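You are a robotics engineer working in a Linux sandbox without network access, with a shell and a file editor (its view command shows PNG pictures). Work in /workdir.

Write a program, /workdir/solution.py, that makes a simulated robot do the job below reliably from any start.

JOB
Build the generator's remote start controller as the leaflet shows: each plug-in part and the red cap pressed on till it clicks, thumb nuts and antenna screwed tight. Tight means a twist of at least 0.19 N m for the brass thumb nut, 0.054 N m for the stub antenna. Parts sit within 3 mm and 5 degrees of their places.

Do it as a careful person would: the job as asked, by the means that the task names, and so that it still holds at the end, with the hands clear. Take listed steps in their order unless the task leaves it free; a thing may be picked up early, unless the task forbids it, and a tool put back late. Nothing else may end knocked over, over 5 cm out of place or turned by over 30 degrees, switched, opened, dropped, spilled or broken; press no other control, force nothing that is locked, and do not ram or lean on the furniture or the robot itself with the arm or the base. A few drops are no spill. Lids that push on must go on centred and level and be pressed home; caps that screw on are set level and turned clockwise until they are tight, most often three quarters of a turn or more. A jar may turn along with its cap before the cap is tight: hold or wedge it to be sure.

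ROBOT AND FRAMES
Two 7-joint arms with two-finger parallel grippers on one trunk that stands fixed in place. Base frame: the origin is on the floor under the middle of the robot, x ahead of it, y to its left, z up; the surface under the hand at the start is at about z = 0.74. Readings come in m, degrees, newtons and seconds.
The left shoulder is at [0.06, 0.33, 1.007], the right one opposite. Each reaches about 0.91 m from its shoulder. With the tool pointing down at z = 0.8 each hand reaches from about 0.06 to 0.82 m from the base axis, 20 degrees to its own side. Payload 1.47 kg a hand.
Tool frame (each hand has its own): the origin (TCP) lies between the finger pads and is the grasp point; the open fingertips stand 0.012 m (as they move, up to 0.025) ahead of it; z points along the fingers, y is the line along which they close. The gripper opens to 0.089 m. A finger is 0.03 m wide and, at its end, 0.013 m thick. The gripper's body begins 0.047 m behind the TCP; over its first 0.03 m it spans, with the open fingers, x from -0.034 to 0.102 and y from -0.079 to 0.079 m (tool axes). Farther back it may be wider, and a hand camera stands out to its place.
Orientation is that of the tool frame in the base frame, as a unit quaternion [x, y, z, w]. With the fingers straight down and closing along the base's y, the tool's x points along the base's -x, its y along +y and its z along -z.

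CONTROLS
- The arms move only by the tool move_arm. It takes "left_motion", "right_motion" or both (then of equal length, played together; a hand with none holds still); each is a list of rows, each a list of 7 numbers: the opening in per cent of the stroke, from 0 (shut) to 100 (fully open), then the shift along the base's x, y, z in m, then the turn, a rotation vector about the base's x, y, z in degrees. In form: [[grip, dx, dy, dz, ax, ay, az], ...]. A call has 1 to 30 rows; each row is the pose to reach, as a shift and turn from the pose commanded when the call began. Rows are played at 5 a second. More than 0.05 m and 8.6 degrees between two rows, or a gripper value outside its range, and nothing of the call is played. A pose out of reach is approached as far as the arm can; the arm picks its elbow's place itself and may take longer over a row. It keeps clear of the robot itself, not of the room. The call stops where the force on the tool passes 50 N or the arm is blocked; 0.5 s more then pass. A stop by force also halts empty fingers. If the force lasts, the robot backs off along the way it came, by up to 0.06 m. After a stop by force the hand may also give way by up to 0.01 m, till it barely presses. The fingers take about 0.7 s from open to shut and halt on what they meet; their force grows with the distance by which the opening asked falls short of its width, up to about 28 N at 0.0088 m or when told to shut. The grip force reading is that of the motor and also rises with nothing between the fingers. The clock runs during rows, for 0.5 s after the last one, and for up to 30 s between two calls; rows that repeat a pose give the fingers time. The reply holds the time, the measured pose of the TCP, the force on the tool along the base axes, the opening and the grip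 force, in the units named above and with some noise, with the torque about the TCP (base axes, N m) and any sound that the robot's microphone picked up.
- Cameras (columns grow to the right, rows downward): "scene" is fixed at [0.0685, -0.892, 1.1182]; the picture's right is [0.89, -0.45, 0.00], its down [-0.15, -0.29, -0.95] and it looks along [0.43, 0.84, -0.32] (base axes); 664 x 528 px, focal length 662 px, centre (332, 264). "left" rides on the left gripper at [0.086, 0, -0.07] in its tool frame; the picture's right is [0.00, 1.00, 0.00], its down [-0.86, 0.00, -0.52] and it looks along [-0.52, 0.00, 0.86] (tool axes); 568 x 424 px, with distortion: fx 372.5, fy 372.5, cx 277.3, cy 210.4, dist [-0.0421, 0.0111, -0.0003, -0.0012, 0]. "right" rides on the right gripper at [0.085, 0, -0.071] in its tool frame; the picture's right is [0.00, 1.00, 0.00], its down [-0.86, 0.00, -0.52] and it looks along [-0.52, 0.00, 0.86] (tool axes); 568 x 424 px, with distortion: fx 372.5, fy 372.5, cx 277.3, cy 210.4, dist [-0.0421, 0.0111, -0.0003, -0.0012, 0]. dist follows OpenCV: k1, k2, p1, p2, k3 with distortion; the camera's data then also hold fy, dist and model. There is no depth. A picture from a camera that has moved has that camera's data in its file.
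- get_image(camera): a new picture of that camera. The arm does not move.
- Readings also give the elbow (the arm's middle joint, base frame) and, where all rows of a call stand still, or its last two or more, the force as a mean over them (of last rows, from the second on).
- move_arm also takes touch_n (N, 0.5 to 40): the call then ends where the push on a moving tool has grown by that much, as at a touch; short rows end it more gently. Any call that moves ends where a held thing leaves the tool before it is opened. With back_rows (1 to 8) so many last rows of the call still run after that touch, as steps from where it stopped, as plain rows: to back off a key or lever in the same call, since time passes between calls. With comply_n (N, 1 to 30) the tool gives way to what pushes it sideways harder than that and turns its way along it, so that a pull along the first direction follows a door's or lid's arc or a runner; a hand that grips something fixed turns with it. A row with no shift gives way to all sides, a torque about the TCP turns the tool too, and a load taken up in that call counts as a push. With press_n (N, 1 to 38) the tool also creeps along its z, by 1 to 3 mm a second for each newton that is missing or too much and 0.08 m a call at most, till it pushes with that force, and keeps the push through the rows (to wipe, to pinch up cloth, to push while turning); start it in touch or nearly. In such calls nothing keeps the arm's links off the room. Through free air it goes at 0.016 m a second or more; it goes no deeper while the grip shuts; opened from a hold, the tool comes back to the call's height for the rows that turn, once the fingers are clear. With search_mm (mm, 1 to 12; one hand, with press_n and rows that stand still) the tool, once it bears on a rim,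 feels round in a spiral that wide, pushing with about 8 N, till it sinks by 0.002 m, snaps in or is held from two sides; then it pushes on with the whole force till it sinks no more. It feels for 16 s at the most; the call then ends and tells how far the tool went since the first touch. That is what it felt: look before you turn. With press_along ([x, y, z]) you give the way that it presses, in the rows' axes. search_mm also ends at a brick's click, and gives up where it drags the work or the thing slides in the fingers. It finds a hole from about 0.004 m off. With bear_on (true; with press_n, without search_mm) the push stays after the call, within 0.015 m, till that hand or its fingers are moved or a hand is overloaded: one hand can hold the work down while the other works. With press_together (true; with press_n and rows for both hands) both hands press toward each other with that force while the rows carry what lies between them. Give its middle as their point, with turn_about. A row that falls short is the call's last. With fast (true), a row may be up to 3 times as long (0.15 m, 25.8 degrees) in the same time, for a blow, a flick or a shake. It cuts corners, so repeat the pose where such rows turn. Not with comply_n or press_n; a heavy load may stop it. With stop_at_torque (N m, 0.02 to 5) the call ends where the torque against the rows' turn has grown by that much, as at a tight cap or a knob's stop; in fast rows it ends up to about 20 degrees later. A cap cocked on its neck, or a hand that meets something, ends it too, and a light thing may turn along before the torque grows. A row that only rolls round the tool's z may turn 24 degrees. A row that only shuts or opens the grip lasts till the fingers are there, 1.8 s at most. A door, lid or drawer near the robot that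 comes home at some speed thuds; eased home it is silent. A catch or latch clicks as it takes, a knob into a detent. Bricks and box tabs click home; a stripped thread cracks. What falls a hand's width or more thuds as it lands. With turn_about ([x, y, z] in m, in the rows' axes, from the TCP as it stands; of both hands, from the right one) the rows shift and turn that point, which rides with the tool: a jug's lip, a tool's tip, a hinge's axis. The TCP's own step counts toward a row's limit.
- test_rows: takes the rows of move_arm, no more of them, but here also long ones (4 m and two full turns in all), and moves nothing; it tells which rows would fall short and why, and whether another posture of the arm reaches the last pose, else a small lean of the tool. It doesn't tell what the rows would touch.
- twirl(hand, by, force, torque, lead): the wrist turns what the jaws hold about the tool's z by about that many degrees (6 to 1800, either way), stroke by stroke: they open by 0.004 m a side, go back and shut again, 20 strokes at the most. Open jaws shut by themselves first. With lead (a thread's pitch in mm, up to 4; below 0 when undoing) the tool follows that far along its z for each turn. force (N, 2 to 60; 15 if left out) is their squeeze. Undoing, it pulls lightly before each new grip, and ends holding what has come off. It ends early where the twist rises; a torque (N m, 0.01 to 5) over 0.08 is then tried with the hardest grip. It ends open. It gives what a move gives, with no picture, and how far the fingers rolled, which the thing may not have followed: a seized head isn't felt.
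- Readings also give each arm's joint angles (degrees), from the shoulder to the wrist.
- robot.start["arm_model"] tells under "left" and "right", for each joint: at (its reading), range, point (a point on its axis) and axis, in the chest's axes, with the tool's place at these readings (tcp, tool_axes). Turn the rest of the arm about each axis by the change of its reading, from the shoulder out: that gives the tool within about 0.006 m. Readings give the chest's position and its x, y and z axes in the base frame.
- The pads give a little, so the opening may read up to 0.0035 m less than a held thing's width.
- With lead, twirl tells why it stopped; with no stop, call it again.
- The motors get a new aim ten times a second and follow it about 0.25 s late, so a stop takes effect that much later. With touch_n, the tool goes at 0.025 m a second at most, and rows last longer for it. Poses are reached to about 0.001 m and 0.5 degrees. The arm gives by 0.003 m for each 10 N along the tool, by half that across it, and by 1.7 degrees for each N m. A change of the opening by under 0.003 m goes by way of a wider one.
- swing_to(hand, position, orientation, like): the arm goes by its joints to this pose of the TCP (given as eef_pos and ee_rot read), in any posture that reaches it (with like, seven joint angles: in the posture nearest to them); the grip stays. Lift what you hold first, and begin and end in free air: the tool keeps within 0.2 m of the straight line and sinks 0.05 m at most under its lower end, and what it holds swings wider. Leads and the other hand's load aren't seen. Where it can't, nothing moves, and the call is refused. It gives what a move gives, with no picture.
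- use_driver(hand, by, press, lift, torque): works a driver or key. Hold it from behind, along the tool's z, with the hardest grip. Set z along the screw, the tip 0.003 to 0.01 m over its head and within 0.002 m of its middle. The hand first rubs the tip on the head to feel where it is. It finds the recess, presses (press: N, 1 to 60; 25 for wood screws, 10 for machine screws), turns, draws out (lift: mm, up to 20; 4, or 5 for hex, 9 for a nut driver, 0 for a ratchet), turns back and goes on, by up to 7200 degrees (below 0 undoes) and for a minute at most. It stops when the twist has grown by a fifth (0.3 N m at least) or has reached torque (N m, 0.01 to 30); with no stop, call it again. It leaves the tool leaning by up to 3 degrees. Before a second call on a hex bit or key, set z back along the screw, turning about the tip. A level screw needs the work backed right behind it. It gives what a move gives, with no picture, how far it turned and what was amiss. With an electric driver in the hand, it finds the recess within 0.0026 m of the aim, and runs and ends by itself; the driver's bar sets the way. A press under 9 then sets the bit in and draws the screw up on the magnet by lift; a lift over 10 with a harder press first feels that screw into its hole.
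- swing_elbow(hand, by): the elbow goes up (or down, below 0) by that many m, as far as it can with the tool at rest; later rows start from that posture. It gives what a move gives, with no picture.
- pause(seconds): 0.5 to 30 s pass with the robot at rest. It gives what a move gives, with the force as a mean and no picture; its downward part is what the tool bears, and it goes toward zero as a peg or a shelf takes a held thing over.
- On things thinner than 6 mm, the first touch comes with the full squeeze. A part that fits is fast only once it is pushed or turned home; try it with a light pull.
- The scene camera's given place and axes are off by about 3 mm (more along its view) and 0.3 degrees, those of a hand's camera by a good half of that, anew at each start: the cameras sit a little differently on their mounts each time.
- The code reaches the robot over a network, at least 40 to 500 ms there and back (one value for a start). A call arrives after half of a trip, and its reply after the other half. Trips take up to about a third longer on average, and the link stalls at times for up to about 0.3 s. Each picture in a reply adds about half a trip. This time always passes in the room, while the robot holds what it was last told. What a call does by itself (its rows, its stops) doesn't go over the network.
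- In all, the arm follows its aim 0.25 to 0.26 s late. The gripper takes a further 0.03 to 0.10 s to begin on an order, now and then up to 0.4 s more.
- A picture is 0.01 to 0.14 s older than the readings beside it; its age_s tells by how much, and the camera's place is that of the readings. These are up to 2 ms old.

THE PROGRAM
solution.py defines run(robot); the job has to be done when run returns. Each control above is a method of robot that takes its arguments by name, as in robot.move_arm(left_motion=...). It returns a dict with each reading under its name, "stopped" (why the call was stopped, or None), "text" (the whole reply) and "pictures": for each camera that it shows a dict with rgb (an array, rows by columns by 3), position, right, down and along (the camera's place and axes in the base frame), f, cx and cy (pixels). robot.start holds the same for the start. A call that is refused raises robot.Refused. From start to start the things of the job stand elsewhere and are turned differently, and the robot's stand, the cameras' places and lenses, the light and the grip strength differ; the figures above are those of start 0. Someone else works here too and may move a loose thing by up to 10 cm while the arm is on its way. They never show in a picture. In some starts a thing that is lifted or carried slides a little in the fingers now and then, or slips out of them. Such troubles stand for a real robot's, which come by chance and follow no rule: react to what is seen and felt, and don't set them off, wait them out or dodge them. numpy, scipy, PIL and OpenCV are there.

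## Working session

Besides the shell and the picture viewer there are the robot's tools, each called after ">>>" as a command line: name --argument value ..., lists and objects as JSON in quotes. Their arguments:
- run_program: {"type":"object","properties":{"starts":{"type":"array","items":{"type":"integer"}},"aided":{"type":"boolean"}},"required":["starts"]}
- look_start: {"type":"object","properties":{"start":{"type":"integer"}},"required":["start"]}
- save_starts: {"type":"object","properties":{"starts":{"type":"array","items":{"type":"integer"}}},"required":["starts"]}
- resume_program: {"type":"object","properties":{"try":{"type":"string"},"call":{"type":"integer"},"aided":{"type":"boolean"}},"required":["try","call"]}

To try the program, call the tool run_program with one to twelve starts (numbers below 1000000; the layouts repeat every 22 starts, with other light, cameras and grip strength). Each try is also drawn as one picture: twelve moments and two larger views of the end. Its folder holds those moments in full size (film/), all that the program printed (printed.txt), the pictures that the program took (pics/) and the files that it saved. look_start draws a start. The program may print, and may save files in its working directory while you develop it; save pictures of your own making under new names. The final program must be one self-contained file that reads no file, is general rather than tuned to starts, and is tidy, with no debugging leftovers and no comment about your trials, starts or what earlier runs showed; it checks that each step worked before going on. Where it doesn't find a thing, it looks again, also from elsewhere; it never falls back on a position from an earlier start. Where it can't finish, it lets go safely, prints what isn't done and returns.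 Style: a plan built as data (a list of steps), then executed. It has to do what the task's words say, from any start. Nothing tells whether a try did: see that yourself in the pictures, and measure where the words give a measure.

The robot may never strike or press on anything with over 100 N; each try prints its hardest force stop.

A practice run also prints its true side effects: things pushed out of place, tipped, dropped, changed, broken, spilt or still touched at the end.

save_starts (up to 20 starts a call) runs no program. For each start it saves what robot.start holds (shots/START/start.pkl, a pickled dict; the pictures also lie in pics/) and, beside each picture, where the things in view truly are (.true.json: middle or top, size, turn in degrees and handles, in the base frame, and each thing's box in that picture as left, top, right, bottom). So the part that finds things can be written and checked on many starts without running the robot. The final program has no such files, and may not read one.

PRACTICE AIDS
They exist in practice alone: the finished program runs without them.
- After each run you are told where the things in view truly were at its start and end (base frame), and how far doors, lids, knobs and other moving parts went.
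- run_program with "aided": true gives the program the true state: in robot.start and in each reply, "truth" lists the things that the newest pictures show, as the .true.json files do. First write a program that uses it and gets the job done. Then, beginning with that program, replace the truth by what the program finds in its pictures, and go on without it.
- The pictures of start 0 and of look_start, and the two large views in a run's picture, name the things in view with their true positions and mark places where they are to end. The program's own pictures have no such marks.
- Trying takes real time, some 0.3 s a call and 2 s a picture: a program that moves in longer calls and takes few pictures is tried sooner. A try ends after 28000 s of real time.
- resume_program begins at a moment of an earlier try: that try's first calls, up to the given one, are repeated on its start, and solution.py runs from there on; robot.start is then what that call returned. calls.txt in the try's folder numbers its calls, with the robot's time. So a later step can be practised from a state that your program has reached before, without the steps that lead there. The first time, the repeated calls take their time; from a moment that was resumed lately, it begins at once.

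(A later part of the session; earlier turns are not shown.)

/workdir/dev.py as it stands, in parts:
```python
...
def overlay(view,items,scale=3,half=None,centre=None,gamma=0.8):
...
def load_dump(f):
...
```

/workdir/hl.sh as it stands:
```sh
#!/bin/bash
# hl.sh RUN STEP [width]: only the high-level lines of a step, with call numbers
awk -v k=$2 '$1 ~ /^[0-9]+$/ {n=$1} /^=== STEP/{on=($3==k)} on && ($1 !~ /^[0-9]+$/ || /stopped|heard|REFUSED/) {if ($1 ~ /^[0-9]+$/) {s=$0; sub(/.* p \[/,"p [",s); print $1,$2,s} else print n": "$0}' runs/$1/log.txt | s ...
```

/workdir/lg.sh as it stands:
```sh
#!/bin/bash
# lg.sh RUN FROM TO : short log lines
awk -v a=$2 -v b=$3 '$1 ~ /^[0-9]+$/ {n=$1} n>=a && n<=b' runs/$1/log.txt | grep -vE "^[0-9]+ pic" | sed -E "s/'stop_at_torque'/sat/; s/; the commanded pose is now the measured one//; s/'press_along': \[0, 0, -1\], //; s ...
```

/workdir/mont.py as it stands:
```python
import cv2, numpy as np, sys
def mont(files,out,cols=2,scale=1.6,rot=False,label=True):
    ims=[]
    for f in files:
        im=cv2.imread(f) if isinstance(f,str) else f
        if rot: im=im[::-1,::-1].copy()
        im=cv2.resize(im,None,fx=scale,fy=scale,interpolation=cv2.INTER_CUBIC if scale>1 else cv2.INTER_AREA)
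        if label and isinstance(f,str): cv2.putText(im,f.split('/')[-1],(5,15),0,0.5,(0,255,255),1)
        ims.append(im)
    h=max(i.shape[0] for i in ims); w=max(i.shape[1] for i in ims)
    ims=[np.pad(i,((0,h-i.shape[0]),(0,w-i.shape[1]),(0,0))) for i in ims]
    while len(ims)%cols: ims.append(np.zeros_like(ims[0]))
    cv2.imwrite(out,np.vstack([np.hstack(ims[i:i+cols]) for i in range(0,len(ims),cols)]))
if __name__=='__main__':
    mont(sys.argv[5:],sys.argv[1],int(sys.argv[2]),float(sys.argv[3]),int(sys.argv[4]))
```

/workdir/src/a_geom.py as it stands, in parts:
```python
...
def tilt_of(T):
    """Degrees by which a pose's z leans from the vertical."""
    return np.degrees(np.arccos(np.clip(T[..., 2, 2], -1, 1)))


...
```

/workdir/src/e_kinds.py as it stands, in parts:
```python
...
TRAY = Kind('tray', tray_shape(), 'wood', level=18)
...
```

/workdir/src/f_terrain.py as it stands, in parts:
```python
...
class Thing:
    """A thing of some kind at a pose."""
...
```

```bash
cd /workdir; ./lg.sh 029_start183 440 466 190; ./lg.sh 029_start183 985 993 190;  ./lg.sh 029_start174 118 126 190
```

```text
440 mv l 1200.8 {n: 1 to: [46 -0.6 1.0 -0.4 0 -0.3 -0.0]} p [421.8 -175.4 781.5] F [1.3 -0.1 -0.8] T [0.01 0.01 -0.01] g 41.6 0.0
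441 mv l 1202.0 {touch_n: 5 n: 3 to: [46 0.6 -1.0 -10.8 -0.1 -0.3 0.1]} p [422.0 -177.1 770.8] F [-0.5 0.3 -0.4] T [0.02 -0.01 -0.02] g 41.6 0.1
442 mv l 1203.1 {n: 1 to: [0 0 0 0 0 0 0.0]} p [422.0 -177.3 770.7] F [0.4 -0.6 -0.8] T [0.02 -0.04 0.0] g 29.7 27.9
443 mv l 1205.5 {touch_n: 15 n: 2 to: [0 0 0 45.0 0 0 0.0]} p [422.7 -177.6 815.5] F [0 -0.4 -0.4] T [-0.01 0.04 0.04] g 29.7 28.1
444 mv l 1207.3 {n: 4 to: [0 0 0 150 0 0 0.0]} p [420 -177.6 969.4] F [0.1 -0.1 -1.1] T [-0.01 0.02 0.01] g 29.7 27.4
445 swing l 1209.8  p [544.0 7.0 908.5] F [-0.1 0 0.5] T [-0.05 0.03 -0.02] g 29.7 28.2
446 mv l 1210.7 {n: 2 to: [0 -0.5 -0.4 -60.2 -0.2 0.1 0.0]} p [542.5 4.2 848.1] F [0 -0.3 1.0] T [-0.01 0.01 0.02] g 29.7 27.9
447 mv l 1211.7 {n: 2 to: [0 1.0 2.4 -11.8 0 0.1 0.1]} p [542.8 7.3 836.8] F [0.3 0.1 0.0] T [-0.03 -0.03 -0.01] g 29.7 27.7
HOLD [3.6 -0.1 2.3 0.3 9.4 -0.3] 806 0.4 0.55 TRUTH d [0.6 0.5 0.3] tilt 9/2 yaw -89/91
449 mv l 1213.9 {n: 3 to: [0 0.7 -3.8 -1.3 9.4 0.4 0.1]} p [544.1 6.1 835.8] F [-0.6 -0.1 0.1] T [0.01 -0.01 0.0] g 29.7 27.3 left hand out of reach approached as far as the arm can: row 2 (
HOLD [-0.6 0 0.6 -0.2 -0.2 -0.1] 806 1.1 0.59 TRUTH d [0.9 1.1 -0.5] tilt 4/3 yaw -89/91
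451 mv l 1215.8 {n: 1 to: [0 -0.9 -2.9 -10.7 3.6 0.1 -0.3]} p [543.0 5.7 834.1] F [-0.1 -0.5 -0.3] T [0.02 0 -0.01] g 29.7 28.0 left hand out of reach approached as far as the arm can: row 1
452 mv l 1216.5 {n: 1 to: [0 0.5 -2.8 -8.9 3.3 0.5 -0.3]} p [543.3 5.9 834.3] F [-1.1 0.5 -0.5] T [0.01 0.05 -0.01] g 29.7 28.2 left hand out of reach approached as far as the arm can: row 1
453 mv l 1217.3 {n: 1 to: [0 0.2 -3.0 -9.1 3.2 0.6 -0.2]} p [543.3 5.9 834.2] F [1.4 0.2 0.6] T [-0.01 -0.01 -0.01] g 29.7 27.8 left hand out of reach approached as far as the arm can: row 1
454 mv l 1218.5 {touch_n: 3.5 n: 9 to: [0 0.2 -3.0 -26.2 3.2 0.6 -0.2]} p [542.6 6.6 828.2] F [0.2 -0.3 -0.2] T [0.03 0.04 0.03] g 29.7 28.1 left hand out of reach approached as far as the a
HEIGHT 15.8 off [-0.8  2.4]
455 mv l 1235.9 {press_n: 10 search_mm: 4 n: 2 to: [0 0 0 0 0 0 0.0]} p [541.3 6.7 822.4] F [1.3 -0.3 6.9] T [0.19 -0.07 0.0] g 29.7 27.8 left hand out of reach approached as far as the arm 
456 swing l 1236.7  p [541.1 6.7 822.6] F [-0.6 -0.8 0.3] T [0.04 0.01 0.01] g 29.7 27.7
HEIGHT 10.5 off [-1.1  2.8]
457 mv l 1237.9 {n: 3 to: [0 0 0 45.0 0 0 0.0]} p [542.2 5.6 866.5] F [-0.5 0.7 -0.6] T [0.02 0 -0.01] g 29.7 28.0
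458 swing_to REFUSED it found no way there; nothing moved
459 mv l 1239.9 {n: 5 to: [0 53.8 123.5 71.0 -11.2 -14.7 30.3]} p [595.8 129.9 938.2] F [-0.8 0.2 -0.6] T [0.05 0 -0.03] g 29.7 27.7
460 mv l 1241.6 {n: 5 to: [0 -3.6 128.8 66.5 -5.2 -14.3 34.3]} p [592.3 255.2 1003.6] F [-0.2 1.1 -0.3] T [-0.03 0 -0.01] g 29.7 28.2
461 mv l 1243.3 {n: 5 to: [0 -50.7 113.3 50.5 -0.3 -11.6 38.2]} p [542.1 372.5 1056.6] F [0 -0.7 0.9] T [0 -0.05 -0.01] g 29.7 27.9
462 mv l 1245.2 {n: 6 to: [0 -74.5 74.5 19.7 2.5 -8.8 41.9]} p [466.7 446.8 1074.7] F [-0.3 0.4 -0.5] T [-0.01 -0.02 -0.01] g 29.7 28.0
463 mv l 1247.0 {n: 6 to: [0 -76.8 55.3 -5.1 3.5 -6.2 45.7]} p [389.3 501.8 1070.2] F [-0.2 -0.4 1.0] T [0.02 -0.01 -0.01] g 29.7 27.7
464 mv l 1249.0 {n: 7 to: [0 -79.3 48.2 -30.2 4.4 -5.5 49.5]} p [310.6 550.6 1041.3] F [0.2 0.2 0.2] T [0 0 0.04] g 29.7 27.7
TRAVEL there is no clear way left [543.52 2.87 848.01 -95.35 94.49 49.2] [45.0 79.0 29.0 36.0 -63.0 126.0 -45.0] [-46.0 -29.0 4.0 132.0 2.0 77.0 117.0]
RECOVER there is no clear way
465 swing l 1251.0  p [374.5 520.4 1026.2] F [0.6 -1.8 -0.1] T [0.12 0.07 0.0] g 0 14.6 heard: thud stopped (left hand): the held thing left the tool
TRAVEL the left arm did not get where it was sent left [421.84 -177.75 809.44 83.28 -125.91 24.55] [17.0 40 35.0 105.0 18.0 30 -84.0] [-38.0 -21.0 8.0 128.0 -1.0 74.0 101.0]
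RECOVER the green blade fuse is not where it was
466 swing l 1252.9  p [330.3 521.4 944.9] F [0 0.1 0.1] T [0.01 -0.01 0.0] g 0 15.0
985 mv r 2184.1 {n: 2 to: [46 0.9 0.3 -26.0 -0.2 0 0.3]} p [731.5 -239.1 781.2] F [0.6 0.5 0.4] T [0 0.01 -0.01] g 41.7 0.0
986 mv r 2184.9 {n: 1 to: [46 -1.2 -0.7 0.3 0 0 0.3]} p [729.7 -240.4 780.4] F [0 -0.3 0.5] T [0.01 -0.02 -0.03] g 41.7 0.0
987 mv r 2185.7 {n: 1 to: [46 0.6 0.6 1.1 -0.1 0 -0.3]} p [730.5 -239.6 781.9] F [0.1 0 0.6] T [0 -0.02 0.01] g 41.7 0.2
988 mv r 2186.9 {touch_n: 5 n: 3 to: [46 -0.2 -0.2 -12.7 -0.1 -0.1 -0.2]} p [730.4 -239.5 769.2] F [-0.7 -0.7 0.7] T [0.01 -0.01 -0.01] g 41.3 0.2
989 mv r 2188.0 {n: 1 to: [0 0 0 0 0 0 0.0]} p [730.3 -239.5 769.1] F [0.2 -0.3 -0.2] T [0 -0.01 0.01] g 29.5 28.2
990 mv r 2190.4 {touch_n: 15 n: 2 to: [0 0 0 45.0 0 0 0.0]} p [729.7 -240.4 814.9] F [0.4 0.2 -0.4] T [0.01 0.02 0.01] g 29.5 27.4
991 mv r 2192.3 {n: 1 to: [0 0 0 30 0 0 0.0]} p [730.8 -239.7 842.9] F [0.5 -0.2 0.1] T [0 -0.02 0.03] g 29.5 27.9
992 swing r 2195.8  p [544.6 -82.9 912.1] F [-0.1 -0.6 0.5] T [-0.01 0 -0.01] g 0 14.9 stopped (right hand): the held thing left the tool
TRAVEL the right arm did not get where it was sent right [544.85 -82.2 852.41 -101.72 100.18 42.13] [-18.0 24.0 35.0 120 50 41.0 63.0] [-19.0 17.0 35.0 118.0 48.0 49.0 69.0]
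RECOVER the blue blade fuse is not where it was
993 mv r 2197.7 {n: 3 to: [0 0 0 45.0 0 0 0.0]} p [544.7 -82.6 958.5] F [-0.1 -0.9 1.2] T [0.01 0.01 0.01] g 0 14.6 heard: thud
118 mv r 295.0 {n: 1 to: [54 0 0 0 0 0 0.0]} p [481.3 -154.3 853.4] F [1.1 -0.7 -0.1] T [0.01 0.02 -0.02] g 48.0 0.0
119 swing r 299.0  p [482.9 -129.0 826.0] F [0.7 0.4 0.5] T [0 0 0.03] g 48.0 0.0
THERE True 930 2.5 0.55 TRUTH d [-0.3 0.2 0.5] tilt 0/0 yaw 158/158
121 mv r 300.5 {n: 2 to: [54 0.4 -0.1 -24.8 0.1 -0.1 -0.2]} p [482.9 -130 801.3] F [0 -0.3 0.5] T [0 -0.02 0.03] g 48.0 0.2
122 mv r 301.9 {touch_n: 5 n: 4 to: [54 0 0.7 -16.8 0 -0.2 0.3]} p [483.0 -128.3 785.2] F [0.5 0.8 1.1] T [0 -0.03 0.02] g 48.0 0.0
123 mv r 303.5 {n: 1 to: [0 0 0 0 0 0 0.0]} p [483.2 -128.5 785.0] F [-0.1 0.4 0.8] T [0 0.05 0.03] g 35.8 28.1
124 mv r 305.9 {touch_n: 15 n: 2 to: [0 0 0 45.0 0 0 0.0]} p [482.7 -128.2 829.9] F [-0.3 -0.1 0.1] T [0 0.01 -0.01] g 35.8 28.0
125 swing r 309.8  p [599.1 -395.9 828.3] F [0 0.9 0.4] T [-0.01 -0.02 0.01] g 0 22.1 stopped (right hand): the held thing left the tool
TRAVEL the right arm did not get where it was sent right [598.93 -396.08 827.97 127.29 -127.29 -0.0] [-40 28.0 36.0 109.0 -22.0 49.0 98.0] [-36.0 28.0 33.0 109.0 -20 49.0 96.0]
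RECOVER the blue wireless module is not where it was
126 mv r 310.9 {n: 3 to: [0 0 0 45.0 0 0 0.0]} p [598.5 -395.5 873.3] F [-0.7 -0.4 0.1] T [-0.01 0 0.02] g 0 22.7
```

```bash
cd /workdir; grep -n "GAVE UP" runs/029_start175/log.txt; ./hl.sh 029_start175 9 200 | head -30; ./hl.sh 029_start175 10 200 | head -12; grep -rh "test_rows\|test_" runs/*/log.txt | head -3; grep -l test_rows runs/*/calls.txt | head
```

```text
944:GAVE UP the fingers met something on their way down to the blue wireless module
657: === STEP 9 blue wireless module cpu 494
663: INSPECT blue wireless module at [356.0 -365.0 757.0] tilt 59.6 moved 0.7 support 0.58 cpu 12 TRUTH d [-1.0 -1.3 0.1] tilt 60/57 yaw -39/-40
663: TAKE blue wireless module right tilt 36 35 firm 1.27 slack 0.0015 width 0.036000000000000004 goal [526.41 -325.8 767.3] 0
666: THERE True 943 1.9 0.53 TRUTH d [-1.0 -1.3 0.1] tilt 60/57 yaw -39/-40
670 move_ p [340.2 -348.4 794.1] F [0 1.0 3.6] g 39.3 0.1 STOP3: TOUCH; 
670: RECOVER the fingers met something on their way down to the blue wireless module
677: INSPECT blue wireless module at [356.0 -365.0 757.0] tilt 59.9 moved 0.3 support 0.59 cpu 7 TRUTH d [-1.3 -1.2 0.2] tilt 60/57 yaw -38/-38
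677: TAKE blue wireless module right tilt 0 0 firm 0.79 slack 0.0022 width 0.032 goal [524.13 -327.28 775.87] 60
681: THERE True 729 1.1 0.34 TRUTH d [-1.3 -1.2 0.2] tilt 60/57 yaw -38/-38
685 move_ p [357.7 -363.7 777.4] F [0 -1.2 0.3] g 36.1 0.1 STOP5: TOUCH; 
685: RECOVER the fingers met something on their way down to the blue wireless module
692: INSPECT blue wireless module at [356.0 -365.0 757.0] tilt 59.2 moved 0.6 support 0.6 cpu 6 TRUTH d [-0.8 -1.4 -0.1] tilt 59/57 yaw -38/-38
692: TAKE blue wireless module right tilt 34 40 firm 1.28 slack 0.0015 width 0.036000000000000004 goal [526.41 -325.8 767.3] 0
695: THERE True 943 2.0 0.44 TRUTH d [-0.8 -1.4 -0.1] tilt 59/57 yaw -38/-38
699 move_ p [343.7 -343.5 795.1] F [0.5 0.7 3.5] g 39.3 0 STOP3: TOUCH; 
699: RECOVER the fingers met something on their way down to the blue wireless module
706: INSPECT blue wireless module at [357.0 -366.0 757.0] tilt 59.8 moved 1.2 support 0.59 cpu 7 TRUTH d [-0.9 -1.0 -0.2] tilt 60/57 yaw -40/-41
706: TAKE blue wireless module right tilt 36 40 firm 1.15 slack 0.0015 width 0.036000000000000004 goal [526.41 -325.8 767.3] 0
708: THERE True 943 2.1 0.42 TRUTH d [-0.9 -1.0 -0.2] tilt 60/57 yaw -40/-41
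711 move_ p [343.8 -343.2 794.0] F [-0.1 -0.9 2.9] g 39.3 0 STOP3: TOUCH; 
711: RECOVER the fingers met something on their way down to the blue wireless module
718: INSPECT blue wireless module at [360 -372.0 752.0] tilt 12.3 moved 8.3 support 0.69 cpu 6 TRUTH d [-0.7 -0.9 0.4] tilt 12/12 yaw -66/-67
718: TAKE blue wireless module right tilt 16 15 firm 1.28 slack 0.003 width 0.036000000000000004 goal [526.41 -325.8 767.3] 0
721: THERE True 935 2.3 0.38 TRUTH d [-0.7 -0.9 0.4] tilt 12/12 yaw -66/-67
725 move_ p [347.0 -369.3 791.7] F [-0.2 0.9 1.0] g 41.9 0 STOP3: TOUCH; 
725: RECOVER the fingers met something on their way down to the blue wireless module
732: INSPECT blue wireless module at [360 -373.0 752.0] tilt 10.7 moved 0.6 support 0.69 cpu 7 TRUTH d [-0.7 -0.5 0.1] tilt 11/12 yaw -66/-67
732: TAKE blue wireless module right tilt 27 30 firm 1.35 slack 0.003 width 0.036000000000000004 goal [526.41 -325.8 767.3] 0
734: THERE True 792 2.4 0.43 TRUTH d [-0.7 -0.5 0.1] tilt 11/12 yaw -66/-67
738 move_ p [352.8 -368.4 791.5] F [-0.3 -0.9 1.8] g 41.9 0 STOP2: TOUCH; 
752: === STEP 10 red timer module cpu 592
759: INSPECT red timer module at [380 519.0 750.0] tilt 0 moved 1.4 support 0.61 cpu 7 TRUTH d [0.2 -1.1 0.4] tilt 0/0 yaw 100/100
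759: TAKE red timer module left tilt 0 0 firm 1.6 slack 0.006 width 0.026000000000000002 goal [396.91 -67.52 784.2] 0
762: THERE True 871 0.6 0.55 TRUTH d [0.2 -1.1 0.4] tilt 0/0 yaw 100/100
772: HOLD [-0.1 -0.8 0.1 1.0 -0.3 0.3] 814 0.9 0.45 TRUTH d [-0.2 0.1 -0.2] tilt 1/0 yaw -90/-90
776 move_ p [398.4 -65.4 817.7] F [-0.3 -0.1 1.5] g 26.0 27.7 STOP4: TOUCH; 
776: HEIGHT 6.5 off [1.9 0.8]
777 move_ p [398.2 -64.1 811.4] F [0.7 -0.1 1.1] g 26.0 28.3 went: [0.0001 0.0011 -0.0056] heard: snap STOP2: it sank and bears again or is held from two sides
778: HEIGHT 0.2 off [1.7 1.9]
778: RELEASE red timer module [398.63 -65.67 784.42 -0.14 -0.32 -90.29]
780: SAVED s10 call 780
runs/028_start149/calls.txt
```

```bash
cd /workdir; grep test_rows runs/028_start149/calls.txt | head -3 | cut -c1-300; cat runs/028_start149/printed.txt | head -20 | cut -c1-400; python3 - <<'E'
from dev import *
ims=[]
for f in ['runs/029_start175/d_0663_insp.pkl','runs/029_start175/d_0732_insp.pkl']:
    d=load_dump(f); th=Thing(d['kind'],d['T'])
    near=[t for t in d['things'] if np.linalg.norm(t.centre-th.centre)<0.07 or t.kind is TRAY]
    print([(t.name,(t.centre*1e3).round().tolist(),round(float(tilt_of(t.T)))) for t in near],[(t['name'],t['centre'],t['tilt']) for t in d['truth'] if np.linalg.norm(t['centre']-th.centre)<0.07])
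    for v in d['views']: ims.append(overlay(v,[(d['kind'].shape,d['T'])]+[(t.shape,t.T) for t in near],2.5,100))
cv2.imwrite('v/a.jpg',np.vstack([np.hstack(ims[:2]),np.hstack(ims[2:])]))
E
```

```text
3 12.0 s test_rows
4 12.3 s test_rows
5 12.6 s test_rows
[('tray', [487.0, -326.0, 751.0], 0), ('cube relay', [322.0, -331.0, 751.0], 90)] [('cube relay', [0.322, -0.33, 0.751], 90), ('blue wireless module', [0.357, -0.364, 0.757], 57)]
[('tray', [487.0, -326.0, 751.0], 0), ('cube relay', [322.0, -331.0, 751.0], 90)] [('cube relay', [0.327, -0.345, 0.751], 90), ('blue wireless module', [0.361, -0.372, 0.752], 12)]
```

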